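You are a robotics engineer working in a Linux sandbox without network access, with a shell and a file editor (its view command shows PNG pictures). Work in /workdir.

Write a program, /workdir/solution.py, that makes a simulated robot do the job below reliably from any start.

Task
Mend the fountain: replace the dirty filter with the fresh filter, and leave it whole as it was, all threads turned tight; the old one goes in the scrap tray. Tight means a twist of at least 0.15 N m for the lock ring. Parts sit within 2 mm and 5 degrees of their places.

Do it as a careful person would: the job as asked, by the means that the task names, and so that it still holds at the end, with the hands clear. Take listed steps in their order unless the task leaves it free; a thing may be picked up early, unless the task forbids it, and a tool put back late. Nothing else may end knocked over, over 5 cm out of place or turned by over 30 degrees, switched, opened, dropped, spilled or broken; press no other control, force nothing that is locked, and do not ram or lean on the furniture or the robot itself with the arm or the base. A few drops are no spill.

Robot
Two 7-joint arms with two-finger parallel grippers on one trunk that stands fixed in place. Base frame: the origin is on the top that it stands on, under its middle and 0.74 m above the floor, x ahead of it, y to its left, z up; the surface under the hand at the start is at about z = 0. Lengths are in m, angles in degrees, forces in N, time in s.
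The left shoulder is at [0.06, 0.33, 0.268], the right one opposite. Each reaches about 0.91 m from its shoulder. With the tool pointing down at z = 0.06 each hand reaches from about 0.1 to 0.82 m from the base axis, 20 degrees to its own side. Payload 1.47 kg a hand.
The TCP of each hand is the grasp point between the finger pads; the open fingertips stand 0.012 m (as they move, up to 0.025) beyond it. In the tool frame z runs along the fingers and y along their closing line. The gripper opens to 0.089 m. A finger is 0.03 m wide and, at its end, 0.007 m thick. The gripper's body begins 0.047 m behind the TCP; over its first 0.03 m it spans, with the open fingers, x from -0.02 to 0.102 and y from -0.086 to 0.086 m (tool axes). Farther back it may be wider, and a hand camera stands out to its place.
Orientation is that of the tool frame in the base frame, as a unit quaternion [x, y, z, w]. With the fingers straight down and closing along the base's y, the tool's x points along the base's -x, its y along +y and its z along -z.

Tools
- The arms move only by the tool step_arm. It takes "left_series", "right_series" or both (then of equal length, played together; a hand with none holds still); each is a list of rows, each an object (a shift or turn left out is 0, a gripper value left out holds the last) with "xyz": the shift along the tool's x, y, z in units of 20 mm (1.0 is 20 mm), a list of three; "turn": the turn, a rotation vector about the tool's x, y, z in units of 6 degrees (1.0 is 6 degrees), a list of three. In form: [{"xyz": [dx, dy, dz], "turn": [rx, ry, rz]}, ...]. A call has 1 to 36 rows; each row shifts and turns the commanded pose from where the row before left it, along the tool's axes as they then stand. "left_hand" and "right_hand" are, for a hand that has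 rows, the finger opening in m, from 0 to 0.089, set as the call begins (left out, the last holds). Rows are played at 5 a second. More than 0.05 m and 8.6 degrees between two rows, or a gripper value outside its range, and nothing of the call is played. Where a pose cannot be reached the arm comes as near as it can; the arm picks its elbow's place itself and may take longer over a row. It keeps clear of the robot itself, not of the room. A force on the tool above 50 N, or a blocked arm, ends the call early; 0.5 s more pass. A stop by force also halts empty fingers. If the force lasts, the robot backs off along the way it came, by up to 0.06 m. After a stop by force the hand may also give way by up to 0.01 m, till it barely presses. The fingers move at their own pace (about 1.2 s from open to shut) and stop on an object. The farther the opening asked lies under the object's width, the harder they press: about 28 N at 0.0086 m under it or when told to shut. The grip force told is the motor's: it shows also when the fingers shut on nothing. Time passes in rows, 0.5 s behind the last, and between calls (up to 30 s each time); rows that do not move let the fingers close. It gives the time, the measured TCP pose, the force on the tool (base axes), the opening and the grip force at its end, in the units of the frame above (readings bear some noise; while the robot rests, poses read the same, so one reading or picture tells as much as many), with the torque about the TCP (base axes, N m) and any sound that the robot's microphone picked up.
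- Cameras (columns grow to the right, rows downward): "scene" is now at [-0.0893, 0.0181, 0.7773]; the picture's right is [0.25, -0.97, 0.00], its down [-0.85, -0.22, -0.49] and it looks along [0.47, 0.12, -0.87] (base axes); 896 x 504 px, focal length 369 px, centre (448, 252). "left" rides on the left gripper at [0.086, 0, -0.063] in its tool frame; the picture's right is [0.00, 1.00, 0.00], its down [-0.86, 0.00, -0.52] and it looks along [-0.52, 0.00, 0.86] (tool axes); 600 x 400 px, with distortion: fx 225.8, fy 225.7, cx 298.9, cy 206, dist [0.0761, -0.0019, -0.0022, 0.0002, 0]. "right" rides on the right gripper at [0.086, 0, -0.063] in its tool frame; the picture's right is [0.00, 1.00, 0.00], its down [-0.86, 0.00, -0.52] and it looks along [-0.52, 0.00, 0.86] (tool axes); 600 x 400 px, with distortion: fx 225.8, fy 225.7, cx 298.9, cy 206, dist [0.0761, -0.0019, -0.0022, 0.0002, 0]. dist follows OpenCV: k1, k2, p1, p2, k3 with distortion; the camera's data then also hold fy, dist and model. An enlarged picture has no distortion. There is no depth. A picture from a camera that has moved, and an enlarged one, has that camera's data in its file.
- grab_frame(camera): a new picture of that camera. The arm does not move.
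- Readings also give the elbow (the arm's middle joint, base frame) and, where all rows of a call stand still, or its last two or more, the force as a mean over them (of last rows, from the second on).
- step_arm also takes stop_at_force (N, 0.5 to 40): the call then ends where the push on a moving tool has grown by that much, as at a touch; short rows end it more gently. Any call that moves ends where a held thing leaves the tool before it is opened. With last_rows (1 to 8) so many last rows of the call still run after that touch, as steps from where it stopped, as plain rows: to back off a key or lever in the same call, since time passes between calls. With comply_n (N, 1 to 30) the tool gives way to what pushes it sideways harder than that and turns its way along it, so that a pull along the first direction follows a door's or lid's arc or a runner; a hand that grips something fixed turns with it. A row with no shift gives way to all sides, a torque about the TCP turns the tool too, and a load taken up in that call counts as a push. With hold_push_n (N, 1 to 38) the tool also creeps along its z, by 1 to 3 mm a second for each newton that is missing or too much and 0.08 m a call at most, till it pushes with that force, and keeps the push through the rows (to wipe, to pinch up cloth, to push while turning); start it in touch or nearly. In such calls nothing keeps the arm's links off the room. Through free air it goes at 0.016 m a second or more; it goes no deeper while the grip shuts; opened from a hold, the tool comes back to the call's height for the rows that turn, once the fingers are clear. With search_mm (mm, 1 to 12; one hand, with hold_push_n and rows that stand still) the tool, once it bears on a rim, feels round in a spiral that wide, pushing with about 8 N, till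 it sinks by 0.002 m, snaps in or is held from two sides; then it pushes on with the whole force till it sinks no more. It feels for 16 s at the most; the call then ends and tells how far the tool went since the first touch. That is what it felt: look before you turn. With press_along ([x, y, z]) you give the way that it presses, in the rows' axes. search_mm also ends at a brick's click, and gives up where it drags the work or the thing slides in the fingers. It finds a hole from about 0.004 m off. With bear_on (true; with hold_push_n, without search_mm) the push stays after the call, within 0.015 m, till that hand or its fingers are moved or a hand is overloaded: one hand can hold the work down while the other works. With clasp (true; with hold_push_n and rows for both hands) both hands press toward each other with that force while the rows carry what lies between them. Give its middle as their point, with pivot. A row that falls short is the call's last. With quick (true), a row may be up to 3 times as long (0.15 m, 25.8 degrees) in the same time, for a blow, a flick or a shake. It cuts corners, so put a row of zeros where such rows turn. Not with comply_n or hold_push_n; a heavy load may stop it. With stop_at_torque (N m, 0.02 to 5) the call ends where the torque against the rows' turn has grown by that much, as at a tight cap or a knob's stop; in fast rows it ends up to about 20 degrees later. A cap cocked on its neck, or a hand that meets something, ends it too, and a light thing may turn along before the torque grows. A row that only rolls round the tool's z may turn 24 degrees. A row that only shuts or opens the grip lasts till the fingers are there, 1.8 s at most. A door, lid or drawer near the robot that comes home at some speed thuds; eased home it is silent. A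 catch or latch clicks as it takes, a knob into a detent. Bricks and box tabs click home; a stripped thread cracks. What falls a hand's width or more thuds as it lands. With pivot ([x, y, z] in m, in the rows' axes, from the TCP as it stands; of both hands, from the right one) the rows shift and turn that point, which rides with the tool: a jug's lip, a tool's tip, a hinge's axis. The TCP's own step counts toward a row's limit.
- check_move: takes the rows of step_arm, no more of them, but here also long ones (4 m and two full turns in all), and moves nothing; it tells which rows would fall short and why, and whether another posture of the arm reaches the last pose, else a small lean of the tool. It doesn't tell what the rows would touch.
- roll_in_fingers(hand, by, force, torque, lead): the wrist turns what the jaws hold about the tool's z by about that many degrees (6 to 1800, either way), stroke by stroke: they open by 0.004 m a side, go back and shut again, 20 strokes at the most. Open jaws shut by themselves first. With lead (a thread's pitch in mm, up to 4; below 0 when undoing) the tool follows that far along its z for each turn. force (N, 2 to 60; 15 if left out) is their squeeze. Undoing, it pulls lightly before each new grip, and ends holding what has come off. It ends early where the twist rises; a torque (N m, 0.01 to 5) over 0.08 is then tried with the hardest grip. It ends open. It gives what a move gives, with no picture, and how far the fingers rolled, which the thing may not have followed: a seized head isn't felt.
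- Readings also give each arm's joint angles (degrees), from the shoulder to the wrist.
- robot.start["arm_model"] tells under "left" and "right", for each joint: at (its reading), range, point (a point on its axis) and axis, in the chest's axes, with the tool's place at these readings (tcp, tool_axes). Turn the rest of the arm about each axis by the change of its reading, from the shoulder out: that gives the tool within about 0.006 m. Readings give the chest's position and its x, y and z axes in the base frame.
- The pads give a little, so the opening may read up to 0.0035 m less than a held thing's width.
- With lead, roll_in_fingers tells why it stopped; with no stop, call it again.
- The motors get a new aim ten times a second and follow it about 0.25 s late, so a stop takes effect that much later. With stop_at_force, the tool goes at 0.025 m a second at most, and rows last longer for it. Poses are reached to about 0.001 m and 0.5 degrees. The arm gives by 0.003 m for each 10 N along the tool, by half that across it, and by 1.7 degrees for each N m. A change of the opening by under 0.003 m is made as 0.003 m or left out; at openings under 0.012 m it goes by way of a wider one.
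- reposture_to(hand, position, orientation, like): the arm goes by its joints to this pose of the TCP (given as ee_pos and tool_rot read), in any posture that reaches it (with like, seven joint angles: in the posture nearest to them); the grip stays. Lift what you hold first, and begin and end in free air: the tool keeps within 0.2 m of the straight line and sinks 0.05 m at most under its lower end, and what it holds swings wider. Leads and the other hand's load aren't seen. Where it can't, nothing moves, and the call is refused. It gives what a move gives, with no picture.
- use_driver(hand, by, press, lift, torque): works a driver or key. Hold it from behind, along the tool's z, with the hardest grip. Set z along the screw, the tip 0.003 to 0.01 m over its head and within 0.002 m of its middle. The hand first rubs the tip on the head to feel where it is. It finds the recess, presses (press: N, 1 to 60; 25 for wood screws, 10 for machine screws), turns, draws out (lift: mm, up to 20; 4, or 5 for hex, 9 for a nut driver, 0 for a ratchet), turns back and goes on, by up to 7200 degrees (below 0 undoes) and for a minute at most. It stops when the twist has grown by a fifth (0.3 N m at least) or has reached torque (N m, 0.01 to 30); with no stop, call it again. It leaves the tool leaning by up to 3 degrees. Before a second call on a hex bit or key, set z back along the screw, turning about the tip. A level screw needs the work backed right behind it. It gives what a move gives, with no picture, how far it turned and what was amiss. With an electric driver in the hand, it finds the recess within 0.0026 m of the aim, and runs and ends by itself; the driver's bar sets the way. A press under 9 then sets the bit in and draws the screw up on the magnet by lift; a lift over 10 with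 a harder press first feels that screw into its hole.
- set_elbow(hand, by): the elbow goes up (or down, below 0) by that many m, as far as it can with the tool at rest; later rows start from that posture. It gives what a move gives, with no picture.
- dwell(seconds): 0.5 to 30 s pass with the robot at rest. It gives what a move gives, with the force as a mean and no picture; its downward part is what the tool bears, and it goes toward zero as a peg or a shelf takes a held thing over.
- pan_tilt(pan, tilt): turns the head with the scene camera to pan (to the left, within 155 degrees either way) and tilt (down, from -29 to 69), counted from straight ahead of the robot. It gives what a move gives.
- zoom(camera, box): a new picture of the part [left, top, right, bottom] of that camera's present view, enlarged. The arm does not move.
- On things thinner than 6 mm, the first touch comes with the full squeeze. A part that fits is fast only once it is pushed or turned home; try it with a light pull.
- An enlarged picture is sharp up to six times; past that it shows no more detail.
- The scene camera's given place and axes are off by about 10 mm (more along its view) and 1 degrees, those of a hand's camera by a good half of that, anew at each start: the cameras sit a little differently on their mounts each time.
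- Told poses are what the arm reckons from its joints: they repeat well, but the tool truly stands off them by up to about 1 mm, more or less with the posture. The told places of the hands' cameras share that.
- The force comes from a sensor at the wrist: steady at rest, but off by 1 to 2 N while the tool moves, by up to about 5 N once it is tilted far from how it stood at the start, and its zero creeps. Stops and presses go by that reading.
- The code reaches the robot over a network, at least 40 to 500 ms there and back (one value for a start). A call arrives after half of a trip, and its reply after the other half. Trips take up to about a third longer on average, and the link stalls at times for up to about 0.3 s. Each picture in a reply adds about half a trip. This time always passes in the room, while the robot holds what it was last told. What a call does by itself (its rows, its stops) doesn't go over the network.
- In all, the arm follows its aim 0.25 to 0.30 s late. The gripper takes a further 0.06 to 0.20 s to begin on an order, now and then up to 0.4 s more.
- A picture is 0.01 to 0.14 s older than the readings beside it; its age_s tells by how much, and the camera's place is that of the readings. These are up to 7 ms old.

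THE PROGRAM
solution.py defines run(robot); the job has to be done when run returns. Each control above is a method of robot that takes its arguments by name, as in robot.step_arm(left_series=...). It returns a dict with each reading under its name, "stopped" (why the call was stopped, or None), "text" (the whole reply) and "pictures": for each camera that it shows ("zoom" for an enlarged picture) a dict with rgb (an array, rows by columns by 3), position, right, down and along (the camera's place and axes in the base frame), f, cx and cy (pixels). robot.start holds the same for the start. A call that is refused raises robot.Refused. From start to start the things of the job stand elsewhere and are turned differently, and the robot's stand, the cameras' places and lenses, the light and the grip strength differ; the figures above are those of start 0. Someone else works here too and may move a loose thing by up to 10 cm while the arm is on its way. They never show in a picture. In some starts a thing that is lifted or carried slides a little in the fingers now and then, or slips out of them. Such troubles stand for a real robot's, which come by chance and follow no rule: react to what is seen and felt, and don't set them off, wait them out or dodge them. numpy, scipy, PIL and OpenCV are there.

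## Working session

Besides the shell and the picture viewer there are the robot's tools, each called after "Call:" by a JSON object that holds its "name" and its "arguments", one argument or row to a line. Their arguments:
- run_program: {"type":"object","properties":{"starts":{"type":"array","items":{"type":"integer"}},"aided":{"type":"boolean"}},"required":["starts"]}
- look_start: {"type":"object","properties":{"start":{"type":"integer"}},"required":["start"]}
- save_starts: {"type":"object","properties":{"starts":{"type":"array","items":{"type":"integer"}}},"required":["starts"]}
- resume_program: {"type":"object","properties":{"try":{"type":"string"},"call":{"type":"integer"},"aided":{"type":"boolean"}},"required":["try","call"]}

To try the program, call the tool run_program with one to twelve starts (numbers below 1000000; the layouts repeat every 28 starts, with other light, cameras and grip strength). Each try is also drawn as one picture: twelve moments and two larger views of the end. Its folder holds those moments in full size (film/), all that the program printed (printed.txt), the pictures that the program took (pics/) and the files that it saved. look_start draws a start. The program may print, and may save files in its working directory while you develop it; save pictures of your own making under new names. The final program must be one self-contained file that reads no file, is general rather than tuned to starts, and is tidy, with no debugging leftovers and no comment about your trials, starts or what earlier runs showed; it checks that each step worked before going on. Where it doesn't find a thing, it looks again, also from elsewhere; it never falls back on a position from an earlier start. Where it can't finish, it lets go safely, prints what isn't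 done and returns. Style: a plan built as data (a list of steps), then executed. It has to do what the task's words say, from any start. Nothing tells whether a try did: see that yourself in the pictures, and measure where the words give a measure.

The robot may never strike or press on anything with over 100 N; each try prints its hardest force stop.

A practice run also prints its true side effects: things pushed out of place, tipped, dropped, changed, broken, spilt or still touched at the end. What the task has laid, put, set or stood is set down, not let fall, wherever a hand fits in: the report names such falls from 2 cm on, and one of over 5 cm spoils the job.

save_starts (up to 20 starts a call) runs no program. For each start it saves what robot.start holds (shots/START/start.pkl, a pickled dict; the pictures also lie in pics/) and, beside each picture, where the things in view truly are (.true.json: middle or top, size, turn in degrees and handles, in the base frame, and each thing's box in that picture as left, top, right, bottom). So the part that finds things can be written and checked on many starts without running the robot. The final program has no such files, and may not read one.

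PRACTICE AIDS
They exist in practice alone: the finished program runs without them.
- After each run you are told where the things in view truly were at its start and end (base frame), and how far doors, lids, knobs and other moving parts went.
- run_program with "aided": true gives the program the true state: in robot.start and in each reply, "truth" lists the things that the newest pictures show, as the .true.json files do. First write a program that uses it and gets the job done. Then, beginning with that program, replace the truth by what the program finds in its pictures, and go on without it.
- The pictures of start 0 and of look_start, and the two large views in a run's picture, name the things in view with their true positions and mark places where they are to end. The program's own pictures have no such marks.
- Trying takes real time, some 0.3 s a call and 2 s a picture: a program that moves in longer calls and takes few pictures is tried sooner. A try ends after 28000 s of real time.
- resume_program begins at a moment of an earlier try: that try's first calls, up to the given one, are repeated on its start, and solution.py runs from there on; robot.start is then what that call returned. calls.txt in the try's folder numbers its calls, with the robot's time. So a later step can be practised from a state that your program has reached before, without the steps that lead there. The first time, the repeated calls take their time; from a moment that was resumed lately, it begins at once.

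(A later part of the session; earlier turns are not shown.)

Call:
{"name": "run_program", "arguments": {
  "starts": [1030,1031,1032,1033,1034,1035,1036,1037,1038,1039,1040,1041]
}}

```text
start 1030: the program ran to its end; ended at 959 s after 429 calls; force stops 0; side effects: none; picture: runs/060_start1030/film.png
truly, at the start (base frame, m): fountain basin middle [0.204, 0.071, 0.075], turned -129.0 degrees; drinking dish middle [0.204, 0.071, 0.076], turned -129.0 degrees; fresh filter middle [0.197, -0.265, 0.006], turned -87.0 degrees; flower stem middle [0.204, 0.071, 0.117], turned -129.0 degrees; petal ring middle [0.204, 0.071, 0.139], turned -129.0 degrees; lock ring middle [0.204, 0.071, 0.095], turned -129.0 degrees; nozzle cap middle [0.204, 0.071, 0.155], turned -129.0 degrees; scrap top [0.269, 0.339, -0.001], turned -91.0 degrees; fountain leaflet middle [0.564, 0.077, 0.127], turned -103.0 degrees; scrap tray middle [0.269, 0.339, 0.006], turned -91.0 degrees; clay flowerpot middle [0.587, 0.432, 0.058], turned -91.0 degrees; clay flowerpot middle [0.35, 0.587, 0.048], turned -91.0 degrees
truly, at the end (base frame, m): fountain basin middle [0.204, 0.071, 0.075], turned -129.0 degrees; drinking dish middle [0.204, 0.072, 0.076], turned 171.0 degrees; fresh filter middle [0.205, 0.072, 0.058], turned -69.0 degrees; flower stem middle [0.204, 0.071, 0.117], turned -128.0 degrees; petal ring middle [0.204, 0.071, 0.139], turned -129.0 degrees; lock ring middle [0.204, 0.071, 0.095], turned -77.0 degrees; nozzle cap middle [0.204, 0.071, 0.155], turned -130.0 degrees; dirty filter middle [0.273, 0.339, 0.01], turned -77.0 degrees; scrap top [0.269, 0.339, -0.001], turned -91.0 degrees; clay flowerpot middle [0.35, 0.587, 0.048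], turned -91.0 degrees
put back the drinking dish: the fingers missed the drinking dish
The fountain is whole again with the fresh filter, and the dirty one lies in the scrap tray.

start 1031: the program ran to its end; ended at 951 s after 433 calls; force stops 0; side effects: none; picture: runs/060_start1031/film.png
truly, at the start (base frame, m): fountain basin middle [0.319, 0.247, 0.073], turned -56.0 degrees; drinking dish middle [0.319, 0.247, 0.075], turned -56.0 degrees; fresh filter middle [0.382, 0.045, 0.004], turned -76.0 degrees; flower stem middle [0.319, 0.247, 0.115], turned -56.0 degrees; petal ring middle [0.319, 0.247, 0.137], turned -56.0 degrees; lock ring middle [0.319, 0.247, 0.093], turned -56.0 degrees; nozzle cap middle [0.319, 0.247, 0.154], turned -56.0 degrees; scrap top [0.269, 0.505, -0.003], turned -85.0 degrees; scrap tray middle [0.269, 0.505, 0.004], turned -85.0 degrees; clay flowerpot middle [0.575, 0.631, 0.057], turned -85.0 degrees; fountain leaflet middle [0.602, 0.212, 0.126], turned -93.0 degrees
truly, at the end (base frame, m): fountain basin middle [0.319, 0.247, 0.073], turned -56.0 degrees; drinking dish middle [0.319, 0.248, 0.075], turned -56.0 degrees; fresh filter middle [0.318, 0.246, 0.056], turned 4.0 degrees; flower stem middle [0.318, 0.247, 0.115], turned -56.0 degrees; petal ring middle [0.319, 0.247, 0.137], turned 3.0 degrees; lock ring middle [0.319, 0.247, 0.093], turned -73.0 degrees; nozzle cap middle [0.319, 0.247, 0.154], turned -55.0 degrees; dirty filter middle [0.271, 0.506, 0.008], turned 49.0 degrees; scrap top [0.269, 0.505, -0.003], turned -85.0 degrees; clay flowerpot middle [0.324, 0.761, 0.046], turned -85.0 degrees; clay flowerpot middle [0.575, 0.631, 0.057], turned -85.0 degrees
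put back the petal ring: the petal ring is not turned as it was
The fountain is whole again with the fresh filter, and the dirty one lies in the scrap tray.

start 1032: the program ran to its end; ended at 1067 s after 411 calls; force stops 0; side effects: none; picture: runs/060_start1032/film.png
truly, at the start (base frame, m): fountain basin middle [0.225, 0.23, 0.078], turned -124.0 degrees; drinking dish middle [0.225, 0.23, 0.079], turned -124.0 degrees; fresh filter middle [0.145, -0.06, 0.009], turned -106.0 degrees; flower stem middle [0.225, 0.23, 0.12], turned -124.0 degrees; petal ring middle [0.225, 0.23, 0.142], turned -124.0 degrees; nozzle cap middle [0.225, 0.23, 0.158], turned -124.0 degrees; scrap top [0.368, 0.447, 0.002], turned -105.0 degrees; steel cat dish middle [0.216, -0.34, 0.019], turned -105.0 degrees; steel cat dish middle [0.503, -0.272, 0.019], turned -105.0 degrees; clay flowerpot middle [0.504, 0.669, 0.05], turned -105.0 degrees; scrap tray middle [0.368, 0.447, 0.009], turned -105.0 degrees
truly, at the end (base frame, m): fountain basin middle [0.225, 0.23, 0.078], turned -123.0 degrees; drinking dish middle [0.226, 0.231, 0.079], turned -33.0 degrees; fresh filter middle [0.226, 0.231, 0.061], turned -123.0 degrees; flower stem middle [0.225, 0.231, 0.12], turned -124.0 degrees; petal ring middle [0.225, 0.231, 0.142], turned -124.0 degrees; lock ring middle [0.225, 0.23, 0.098], turned -178.0 degrees; nozzle cap middle [0.225, 0.23, 0.158], turned -109.0 degrees; dirty filter middle [0.368, 0.447, 0.013], turned -91.0 degrees; scrap top [0.368, 0.447, 0.002], turned -105.0 degrees; clay flowerpot middle [0.504, 0.669, 0.05], turned -105.0 degrees
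The fountain is whole again with the fresh filter, and the dirty one lies in the scrap tray.

start 1033: the program ran to its end; ended at 990 s after 430 calls; force stops 0; side effects: none; picture: runs/060_start1033/film.png
truly, at the start (base frame, m): fountain basin middle [0.204, 0.084, 0.073], turned -79.0 degrees; drinking dish middle [0.204, 0.084, 0.075], turned -79.0 degrees; fresh filter middle [0.256, -0.194, 0.004], turned -99.0 degrees; flower stem middle [0.204, 0.084, 0.115], turned -79.0 degrees; petal ring middle [0.204, 0.084, 0.137], turned -79.0 degrees; lock ring middle [0.204, 0.084, 0.093], turned -79.0 degrees; nozzle cap middle [0.204, 0.084, 0.153], turned -79.0 degrees; scrap top [0.333, 0.355, -0.003], turned -94.0 degrees; fountain leaflet middle [0.591, 0.065, 0.126], turned -92.0 degrees; scrap tray middle [0.333, 0.355, 0.004], turned -94.0 degrees
truly, at the end (base frame, m): fountain basin middle [0.204, 0.085, 0.073], turned -78.0 degrees; drinking dish middle [0.204, 0.085, 0.075], turned -19.0 degrees; fresh filter middle [0.205, 0.085, 0.056], turned -79.0 degrees; flower stem middle [0.203, 0.085, 0.115], turned -79.0 degrees; petal ring middle [0.204, 0.085, 0.137], turned -81.0 degrees; lock ring middle [0.204, 0.085, 0.093], turned 131.0 degrees; nozzle cap middle [0.204, 0.085, 0.153], turned -80.0 degrees; dirty filter middle [0.335, 0.355, 0.008], turned -3.0 degrees; scrap top [0.333, 0.355, -0.003], turned -94.0 degrees; clay flowerpot middle [0.424, 0.6, 0.046], turned -94.0 degrees
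put in the fresh filter: the fingers missed the fresh filter
The fountain is whole again with the fresh filter, and the dirty one lies in the scrap tray.

start 1034: the program ran to its end; ended at 1078 s after 459 calls; force stops 0; side effects: none; picture: runs/060_start1034/film.png
truly, at the start (base frame, m): fountain basin middle [0.083, 0.174, 0.078], turned -98.0 degrees; drinking dish middle [0.083, 0.174, 0.079], turned -98.0 degrees; fresh filter middle [0.158, -0.093, 0.009], turned -88.0 degrees; flower stem middle [0.083, 0.174, 0.12], turned -98.0 degrees; petal ring middle [0.083, 0.174, 0.142], turned -98.0 degrees; nozzle cap middle [0.083, 0.174, 0.158], turned -98.0 degrees; scrap top [0.298, 0.384, 0.002], turned -91.0 degrees; clay flowerpot middle [0.376, 0.633, 0.05], turned -91.0 degrees; steel cat dish middle [0.342, -0.417, 0.019], turned -91.0 degrees; clay flowerpot middle [0.614, 0.479, 0.061], turned -91.0 degrees; steel cat dish middle [0.604, -0.281, 0.019], turned -91.0 degrees; scrap tray middle [0.298, 0.384, 0.009], turned -91.0 degrees
truly, at the end (base frame, m): fountain basin middle [0.083, 0.174, 0.078], turned -98.0 degrees; drinking dish middle [0.083, 0.175, 0.079], turned -99.0 degrees; fresh filter middle [0.083, 0.175, 0.061], turned -159.0 degrees; flower stem middle [0.083, 0.174, 0.12], turned -97.0 degrees; petal ring middle [0.083, 0.174, 0.142], turned -99.0 degrees; lock ring middle [0.083, 0.174, 0.098], turned -166.0 degrees; nozzle cap middle [0.083, 0.175, 0.159], turned 140.0 degrees; dirty filter middle [0.304, 0.384, 0.013], turned -31.0 degrees; scrap top [0.298, 0.384, 0.002], turned -91.0 degrees
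unscrew the lock ring: the left arm did not get through
The fountain is whole again with the fresh filter, and the dirty one lies in the scrap tray.

start 1035: the program ran to its end; ended at 1036 s after 417 calls; force stops 0; side effects: none; picture: runs/060_start1035/film.png
truly, at the start (base frame, m): fountain basin middle [0.286, -0.205, 0.074], turned -119.0 degrees; drinking dish middle [0.286, -0.205, 0.075], turned -119.0 degrees; fresh filter middle [0.329, -0.372, 0.005], turned -76.0 degrees; flower stem middle [0.286, -0.205, 0.116], turned -119.0 degrees; petal ring middle [0.286, -0.205, 0.138], turned -119.0 degrees; lock ring middle [0.286, -0.205, 0.094], turned -119.0 degrees; nozzle cap middle [0.286, -0.205, 0.154], turned -119.0 degrees; dirty filter middle [0.286, -0.205, 0.057], turned -119.0 degrees; scrap top [0.219, 0.196, -0.002], turned -84.0 degrees; fountain leaflet middle [0.531, -0.029, 0.126], turned -87.0 degrees; steel cat dish middle [0.358, -0.594, 0.015], turned -84.0 degrees; steel cat dish middle [0.602, -0.428, 0.015], turned -84.0 degrees; scrap tray middle [0.219, 0.196, 0.005], turned -84.0 degrees
truly, at the end (base frame, m): fountain basin middle [0.28, -0.21, 0.074], turned -117.0 degrees; drinking dish middle [0.281, -0.211, 0.075], turned -117.0 degrees; fresh filter middle [0.28, -0.211, 0.057], turned 63.0 degrees; flower stem middle [0.28, -0.21, 0.116], turned -118.0 degrees; petal ring middle [0.281, -0.21, 0.138], turned 123.0 degrees; lock ring middle [0.28, -0.21, 0.094], turned -140.0 degrees; nozzle cap middle [0.28, -0.21, 0.154], turned -117.0 degrees; dirty filter middle [0.222, 0.196, 0.009], turned 141.0 degrees; scrap top [0.219, 0.196, -0.002], turned -84.0 degrees; steel cat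 dish middle [0.358, -0.594, 0.015], turned -84.0 degrees
The fountain is whole again with the fresh filter, and the dirty one lies in the scrap tray.

start 1036: the program ran to its end; ended at 988 s after 435 calls; force stops 0; side effects: none; picture: runs/060_start1036/film.png
truly, at the start (base frame, m): fountain basin middle [0.281, 0.115, 0.077], turned -102.0 degrees; drinking dish middle [0.281, 0.115, 0.078], turned -102.0 degrees; fresh filter middle [0.337, -0.236, 0.008], turned -87.0 degrees; flower stem middle [0.281, 0.115, 0.119], turned -102.0 degrees; petal ring middle [0.281, 0.115, 0.141], turned -102.0 degrees; lock ring middle [0.281, 0.115, 0.097], turned -102.0 degrees; nozzle cap middle [0.281, 0.115, 0.157], turned -102.0 degrees; scrap top [0.316, 0.332, 0.001], turned -97.0 degrees; scrap tray middle [0.316, 0.332, 0.008], turned -97.0 degrees; fountain leaflet middle [0.567, -0.002, 0.129], turned -92.0 degrees; clay flowerpot middle [0.641, 0.391, 0.06], turned -97.0 degrees; clay flowerpot middle [0.422, 0.57, 0.049], turned -97.0 degrees
truly, at the end (base frame, m): fountain basin middle [0.281, 0.115, 0.077], turned -102.0 degrees; drinking dish middle [0.282, 0.115, 0.078], turned -72.0 degrees; fresh filter middle [0.282, 0.114, 0.06], turned 138.0 degrees; flower stem middle [0.281, 0.116, 0.119], turned -102.0 degrees; petal ring middle [0.281, 0.115, 0.141], turned -103.0 degrees; lock ring middle [0.281, 0.115, 0.097], turned -73.0 degrees; nozzle cap middle [0.281, 0.115, 0.157], turned -72.0 degrees; dirty filter middle [0.316, 0.333, 0.012], turned -23.0 degrees; scrap top [0.316, 0.332, 0.001], turned -97.0 degrees; clay flowerpot middle [0.422, 0.57, 0.049], turned -97.0 degrees
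The fountain is whole again with the fresh filter, and the dirty one lies in the scrap tray.

start 1037: the program ran to its end; ended at 1128 s after 437 calls; force stops 0; side effects: none; picture: runs/060_start1037/film.png
truly, at the start (base frame, m): fountain basin middle [0.232, 0.12, 0.076], turned -136.0 degrees; drinking dish middle [0.232, 0.12, 0.077], turned -136.0 degrees; fresh filter middle [0.212, -0.153, 0.007], turned -88.0 degrees; flower stem middle [0.232, 0.12, 0.118], turned -136.0 degrees; petal ring middle [0.232, 0.12, 0.14], turned -136.0 degrees; lock ring middle [0.232, 0.12, 0.096], turned -136.0 degrees; nozzle cap middle [0.232, 0.12, 0.156], turned -136.0 degrees; dirty filter middle [0.232, 0.12, 0.059], turned -136.0 degrees; scrap top [0.215, 0.41, 0.0], turned -87.0 degrees; fountain leaflet middle [0.541, 0.138, 0.128], turned -93.0 degrees; clay flowerpot middle [0.524, 0.527, 0.059], turned -87.0 degrees; steel cat dish middle [0.565, -0.232, 0.017], turned -87.0 degrees; clay flowerpot middle [0.276, 0.664, 0.049], turned -87.0 degrees
truly, at the end (base frame, m): fountain basin middle [0.232, 0.122, 0.076], turned -136.0 degrees; drinking dish middle [0.233, 0.121, 0.077], turned -136.0 degrees; fresh filter middle [0.232, 0.122, 0.059], turned -75.0 degrees; flower stem middle [0.232, 0.121, 0.118], turned 45.0 degrees; petal ring middle [0.232, 0.121, 0.14], turned 163.0 degrees; lock ring middle [0.232, 0.122, 0.096], turned -71.0 degrees; nozzle cap middle [0.232, 0.122, 0.156], turned 135.0 degrees; dirty filter middle [0.215, 0.411, 0.011], turned -41.0 degrees; scrap top [0.215, 0.41, 0.0], turned -87.0 degrees; clay flowerpot middle [0.276, 0.664, 0.049], turned -87.0 degrees; clay flowerpot middle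 [0.524, 0.527, 0.059], turned -87.0 degrees
The fountain is whole again with the fresh filter, and the dirty one lies in the scrap tray.

start 1038: the program ran to its end; ended at 991 s after 437 calls; force stops 1, the hardest at 50 N; side effects: none; picture: runs/060_start1038/film.png
truly, at the start (base frame, m): fountain basin middle [0.196, 0.036, 0.072], turned -64.0 degrees; drinking dish middle [0.196, 0.036, 0.073], turned -64.0 degrees; fresh filter middle [0.248, -0.318, 0.003], turned -88.0 degrees; flower stem middle [0.196, 0.036, 0.114], turned -64.0 degrees; petal ring middle [0.196, 0.036, 0.136], turned -64.0 degrees; lock ring middle [0.196, 0.036, 0.092], turned -64.0 degrees; nozzle cap middle [0.196, 0.036, 0.152], turned -64.0 degrees; scrap top [0.349, 0.252, -0.004], turned -98.0 degrees; fountain leaflet middle [0.517, -0.103, 0.124], turned -92.0 degrees; scrap tray middle [0.349, 0.252, 0.003], turned -98.0 degrees
truly, at the end (base frame, m): fountain basin middle [0.194, 0.036, 0.072], turned -64.0 degrees; drinking dish middle [0.195, 0.036, 0.073], turned -154.0 degrees; fresh filter middle [0.195, 0.036, 0.055], turned -4.0 degrees; flower stem middle [0.194, 0.036, 0.114], turned -64.0 degrees; petal ring middle [0.194, 0.036, 0.136], turned -61.0 degrees; lock ring middle [0.194, 0.036, 0.092], turned -51.0 degrees; nozzle cap middle [0.194, 0.036, 0.152], turned -109.0 degrees; dirty filter middle [0.35, 0.253, 0.007], turned 37.0 degrees; scrap top [0.349, 0.252, -0.004], turned -98.0 degrees; steel cat dish middle [0.292, -0.548, 0.013], turned -98.0 degrees; clay flowerpot middle [0.458, 0.489, 0.044], turned -98.0 degrees
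The fountain is whole again with the fresh filter, and the dirty one lies in the scrap tray.

start 1039: the program ran to its end; ended at 1072 s after 478 calls; force stops 0; side effects: none; picture: runs/060_start1039/film.png
truly, at the start (base frame, m): fountain basin middle [0.196, 0.16, 0.071], turned -125.0 degrees; drinking dish middle [0.196, 0.16, 0.073], turned -125.0 degrees; fresh filter middle [0.197, -0.083, 0.002], turned -101.0 degrees; flower stem middle [0.196, 0.16, 0.113], turned -125.0 degrees; petal ring middle [0.196, 0.16, 0.135], turned -125.0 degrees; nozzle cap middle [0.196, 0.16, 0.151], turned -125.0 degrees; scrap top [0.303, 0.368, -0.005], turned -103.0 degrees; clay flowerpot middle [0.433, 0.595, 0.044], turned -103.0 degrees; steel cat dish middle [0.458, -0.346, 0.012], turned -103.0 degrees; clay flowerpot middle [0.632, 0.394, 0.054], turned -103.0 degrees; scrap tray middle [0.303, 0.368, 0.002], turned -103.0 degrees
truly, at the end (base frame, m): fountain basin middle [0.196, 0.16, 0.071], turned -125.0 degrees; drinking dish middle [0.197, 0.159, 0.073], turned -125.0 degrees; fresh filter middle [0.196, 0.159, 0.054], turned 175.0 degrees; flower stem middle [0.196, 0.16, 0.113], turned 56.0 degrees; petal ring middle [0.196, 0.159, 0.135], turned 176.0 degrees; lock ring middle [0.196, 0.16, 0.091], turned -179.0 degrees; nozzle cap middle [0.196, 0.16, 0.151], turned -98.0 degrees; dirty filter middle [0.304, 0.369, 0.006], turned -72.0 degrees; scrap top [0.303, 0.368, -0.005], turned -103.0 degrees; clay flowerpot middle [0.433, 0.595, 0.044], turned -103.0 degrees
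put back the drinking dish: the drinking dish slipped out of the fingers
put back the petal ring: the petal ring is not turned as it was
The fountain is whole again with the fresh filter, and the dirty one lies in the scrap tray.

start 1040: the program ran to its end; ended at 953 s after 431 calls; force stops 0; side effects: none; picture: runs/060_start1040/film.png
truly, at the start (base frame, m): fountain basin middle [0.27, -0.171, 0.077], turned -124.0 degrees; drinking dish middle [0.27, -0.171, 0.079], turned -124.0 degrees; fresh filter middle [0.245, -0.281, 0.006], turned -101.0 degrees; flower stem middle [0.271, -0.167, 0.119], turned -126.0 degrees; petal ring middle [0.271, -0.166, 0.141], turned -127.0 degrees; lock ring middle [0.27, -0.17, 0.097], turned -124.0 degrees; nozzle cap middle [0.271, -0.165, 0.157], turned -124.0 degrees; scrap top [0.222, 0.118, -0.004], turned 68.0 degrees; steel cat dish middle [0.392, -0.462, 0.014], turned -78.0 degrees; fountain leaflet middle [0.496, 0.148, 0.125], turned -86.0 degrees; scrap tray middle [0.222, 0.118, 0.003], turned 68.0 degrees
truly, at the end (base frame, m): fountain basin middle [0.268, -0.175, 0.072], turned -125.0 degrees; drinking dish middle [0.268, -0.176, 0.074], turned -125.0 degrees; fresh filter middle [0.268, -0.175, 0.055], turned -66.0 degrees; flower stem middle [0.268, -0.175, 0.114], turned -125.0 degrees; petal ring middle [0.268, -0.175, 0.136], turned -126.0 degrees; lock ring middle [0.268, -0.175, 0.092], turned -83.0 degrees; nozzle cap middle [0.268, -0.175, 0.153], turned -66.0 degrees; dirty filter middle [0.224, 0.12, 0.007], turned -127.0 degrees; scrap top [0.222, 0.118, -0.004], turned 68.0 degrees; clay flowerpot middle [0.199, 0.57, 0.045], turned -78.0 degrees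; clay flowerpot middle [0.464, 0.472, 0.056], turned -78.0 degrees
The fountain is whole again with the fresh filter, and the dirty one lies in the scrap tray.

start 1041: the program ran to its end; ended at 1098 s after 418 calls; force stops 0; side effects: none; picture: runs/060_start1041/film.png
truly, at the start (base frame, m): fountain basin middle [0.246, 0.194, 0.08], turned -135.0 degrees; drinking dish middle [0.246, 0.194, 0.081], turned -135.0 degrees; fresh filter middle [0.205, -0.146, 0.011], turned -98.0 degrees; flower stem middle [0.246, 0.194, 0.122], turned -135.0 degrees; petal ring middle [0.246, 0.194, 0.144], turned -135.0 degrees; lock ring middle [0.246, 0.194, 0.1], turned -135.0 degrees; nozzle cap middle [0.246, 0.194, 0.16], turned -135.0 degrees; scrap top [0.359, 0.412, 0.004], turned -102.0 degrees; scrap tray middle [0.359, 0.412, 0.011], turned -102.0 degrees; clay flowerpot middle [0.484, 0.641, 0.052], turned -102.0 degrees; fountain leaflet middle [0.534, 0.151, 0.132], turned -97.0 degrees
truly, at the end (base frame, m): fountain basin middle [0.246, 0.194, 0.08], turned -135.0 degrees; drinking dish middle [0.245, 0.194, 0.081], turned -135.0 degrees; fresh filter middle [0.247, 0.193, 0.063], turned 105.0 degrees; flower stem middle [0.246, 0.195, 0.122], turned -135.0 degrees; petal ring middle [0.247, 0.194, 0.144], turned -136.0 degrees; lock ring middle [0.246, 0.194, 0.1], turned -97.0 degrees; nozzle cap middle [0.246, 0.194, 0.16], turned -134.0 degrees; dirty filter middle [0.363, 0.412, 0.015], turned -56.0 degrees; scrap top [0.359, 0.412, 0.004], turned -102.0 degrees; clay flowerpot middle [0.484, 0.641, 0.052], turned -102.0 degrees
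The fountain is whole again with the fresh filter, and the dirty one lies in the scrap tray.
```

View /workdir/runs/060_start1039/film.png

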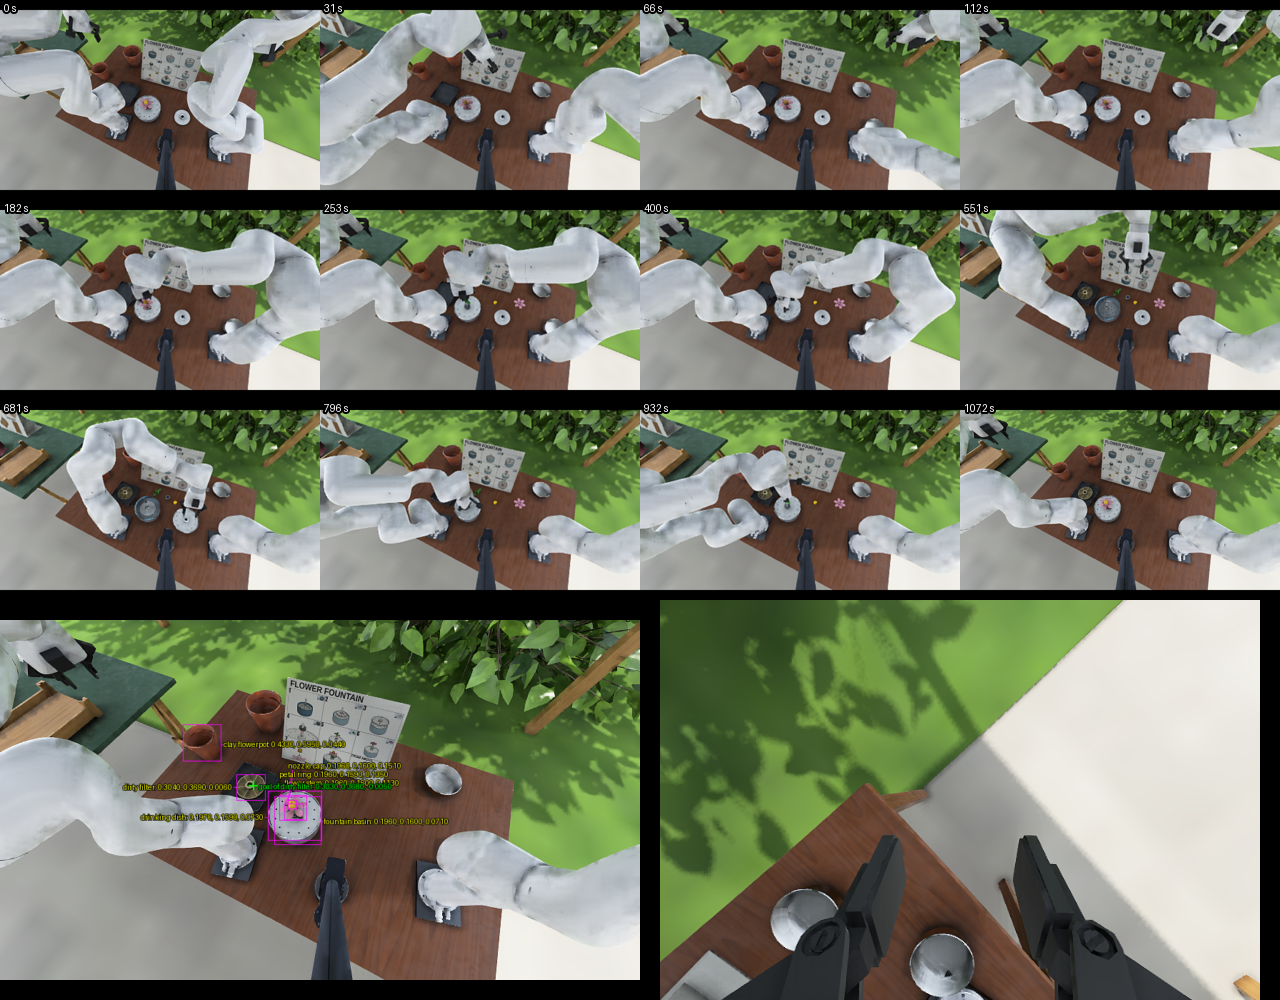

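```bash
cd /workdir && cmp solution.py dev/final_v9.py && echo same; grep -n -i -E "DEV|LOG\(|CMP\(|truth|open\(|pickle|import os|PROXY|start [0-9]|trial|earlier run|imwrite|\.save" solution.py; grep -n "^import\|^from" solution.py; grep -n "print(" solution.py; ls runs/060_start1039 runs/060_start1039/film; tail -62 solution.py
```

```text
same
245:# Ranges of log(red / green), of log(green / blue) and of green.
387:    return np.log(red / green), np.log(green / blue)
7:from contextlib import suppress
8:from copy import copy
9:from dataclasses import dataclass, replace
10:from itertools import chain, islice, product, repeat
11:from operator import itemgetter
12:from typing import Callable, NamedTuple
14:import cv2
15:import numpy as np
16:from scipy import ndimage
17:from scipy.optimize import least_squares
18:from scipy.spatial.transform import Rotation
1626:                print(f"{step.title}: {trouble}")
1690:            print("Not done:", "; ".join(step.title for step in steps))
1692:    print("The fountain is whole again with the fresh filter, and the dirty one lies in the scrap tray.")
runs/060_start1039:
calls.txt
film
film.png
pics
printed.txt
solution.py

runs/060_start1039/film:
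00_0s.png
01_31s.png
02_66s.png
03_112s.png
04_182s.png
05_253s.png
06_400s.png
07_551s.png
08_681s.png
09_796s.png
10_932s.png
11_1072s.png
        return False

    def give_up(self):
        for action in (self.empty_hands, self.withdraw):
            with suppress(Trouble):
                action()


# ---------------------------------------------------------------- the plan

class Step(NamedTuple):
    title: str
    action: Callable
    things: list = []
    remedy: list = []       # the steps after which it gets a second chance


ATTEMPTS = 6
OPEN_FLOWER = [
    Step("pull off the nozzle cap", Job.park, [CAP]),
    Step("take off the petal ring", Job.park, [PETALS]),
]
BUILD_FLOWER = [
    Step("put back the flower stem", Job.put_on, [STEM]),
    Step("put back the petal ring", Job.put_on, [PETALS]),
    Step("put back the nozzle cap", Job.put_on, [CAP]),
    Step("press the nozzle cap home", Job.press_home, [CAP]),
]
PLAN = [
    Step("survey the table", Job.survey),
    Step("calibrate the cameras", Job.calibrate),
    Step("find the scrap tray", Job.find, [TRAY]),
    Step("free the fresh filter if the fountain stands on it", Job.free, [FRESH_FILTER]),
    Step("find the fresh filter", Job.find, [FRESH_FILTER]),
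    *OPEN_FLOWER,
    Step("take off the flower stem", Job.park, [STEM]),
    Step("unscrew the lock ring", Job.park, [RING]),
    Step("take off the drinking dish", Job.park, [DISH]),
    Step("put the dirty filter in the scrap tray", Job.scrap, [DIRTY_FILTER]),
    Step("put in the fresh filter", Job.put_on, [FRESH_FILTER]),
    Step("put back the drinking dish", Job.put_on, [DISH]),
    Step("put back the lock ring", Job.put_on, [RING]),
    Step("tighten the lock ring", Job.tighten, [RING]),
    *BUILD_FLOWER,
    Step("check that the flower has kept its place", Job.inspect, [PETALS], remedy=OPEN_FLOWER + BUILD_FLOWER),
    Step("take the hands clear", Job.withdraw),
]


def run(robot):
    job, steps = Job(robot), list(PLAN)
    while steps:
        step, *rest = steps
        if job.attempt(step):
            steps = rest
        elif step.remedy:
            steps = [*step.remedy, step._replace(remedy=[]), *rest]
        else:
            job.give_up()
            print("Not done:", "; ".join(step.title for step in steps))
            return
    print("The fountain is whole again with the fresh filter, and the dirty one lies in the scrap tray.")
```

```bash
cd /workdir && for d in runs/060_start*; do cmp -s solution.py $d/solution.py && echo -n "same " || echo -n "DIFF "; done; echo; python3 dev/lint.py solution.py all; cat runs/060_start*/printed.txt | sort | uniq -c
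```

```text
same same same same same same same same same same same same 
NO MEMBER other width 697
unused globals []
unused members []
long lines []
     12 The fountain is whole again with the fresh filter, and the dirty one lies in the scrap tray.
      1 put back the drinking dish: the drinking dish slipped out of the fingers
      1 put back the drinking dish: the fingers missed the drinking dish
      2 put back the petal ring: the petal ring is not turned as it was
      1 put in the fresh filter: the fingers missed the fresh filter
      1 unscrew the lock ring: the left arm did not get through
```

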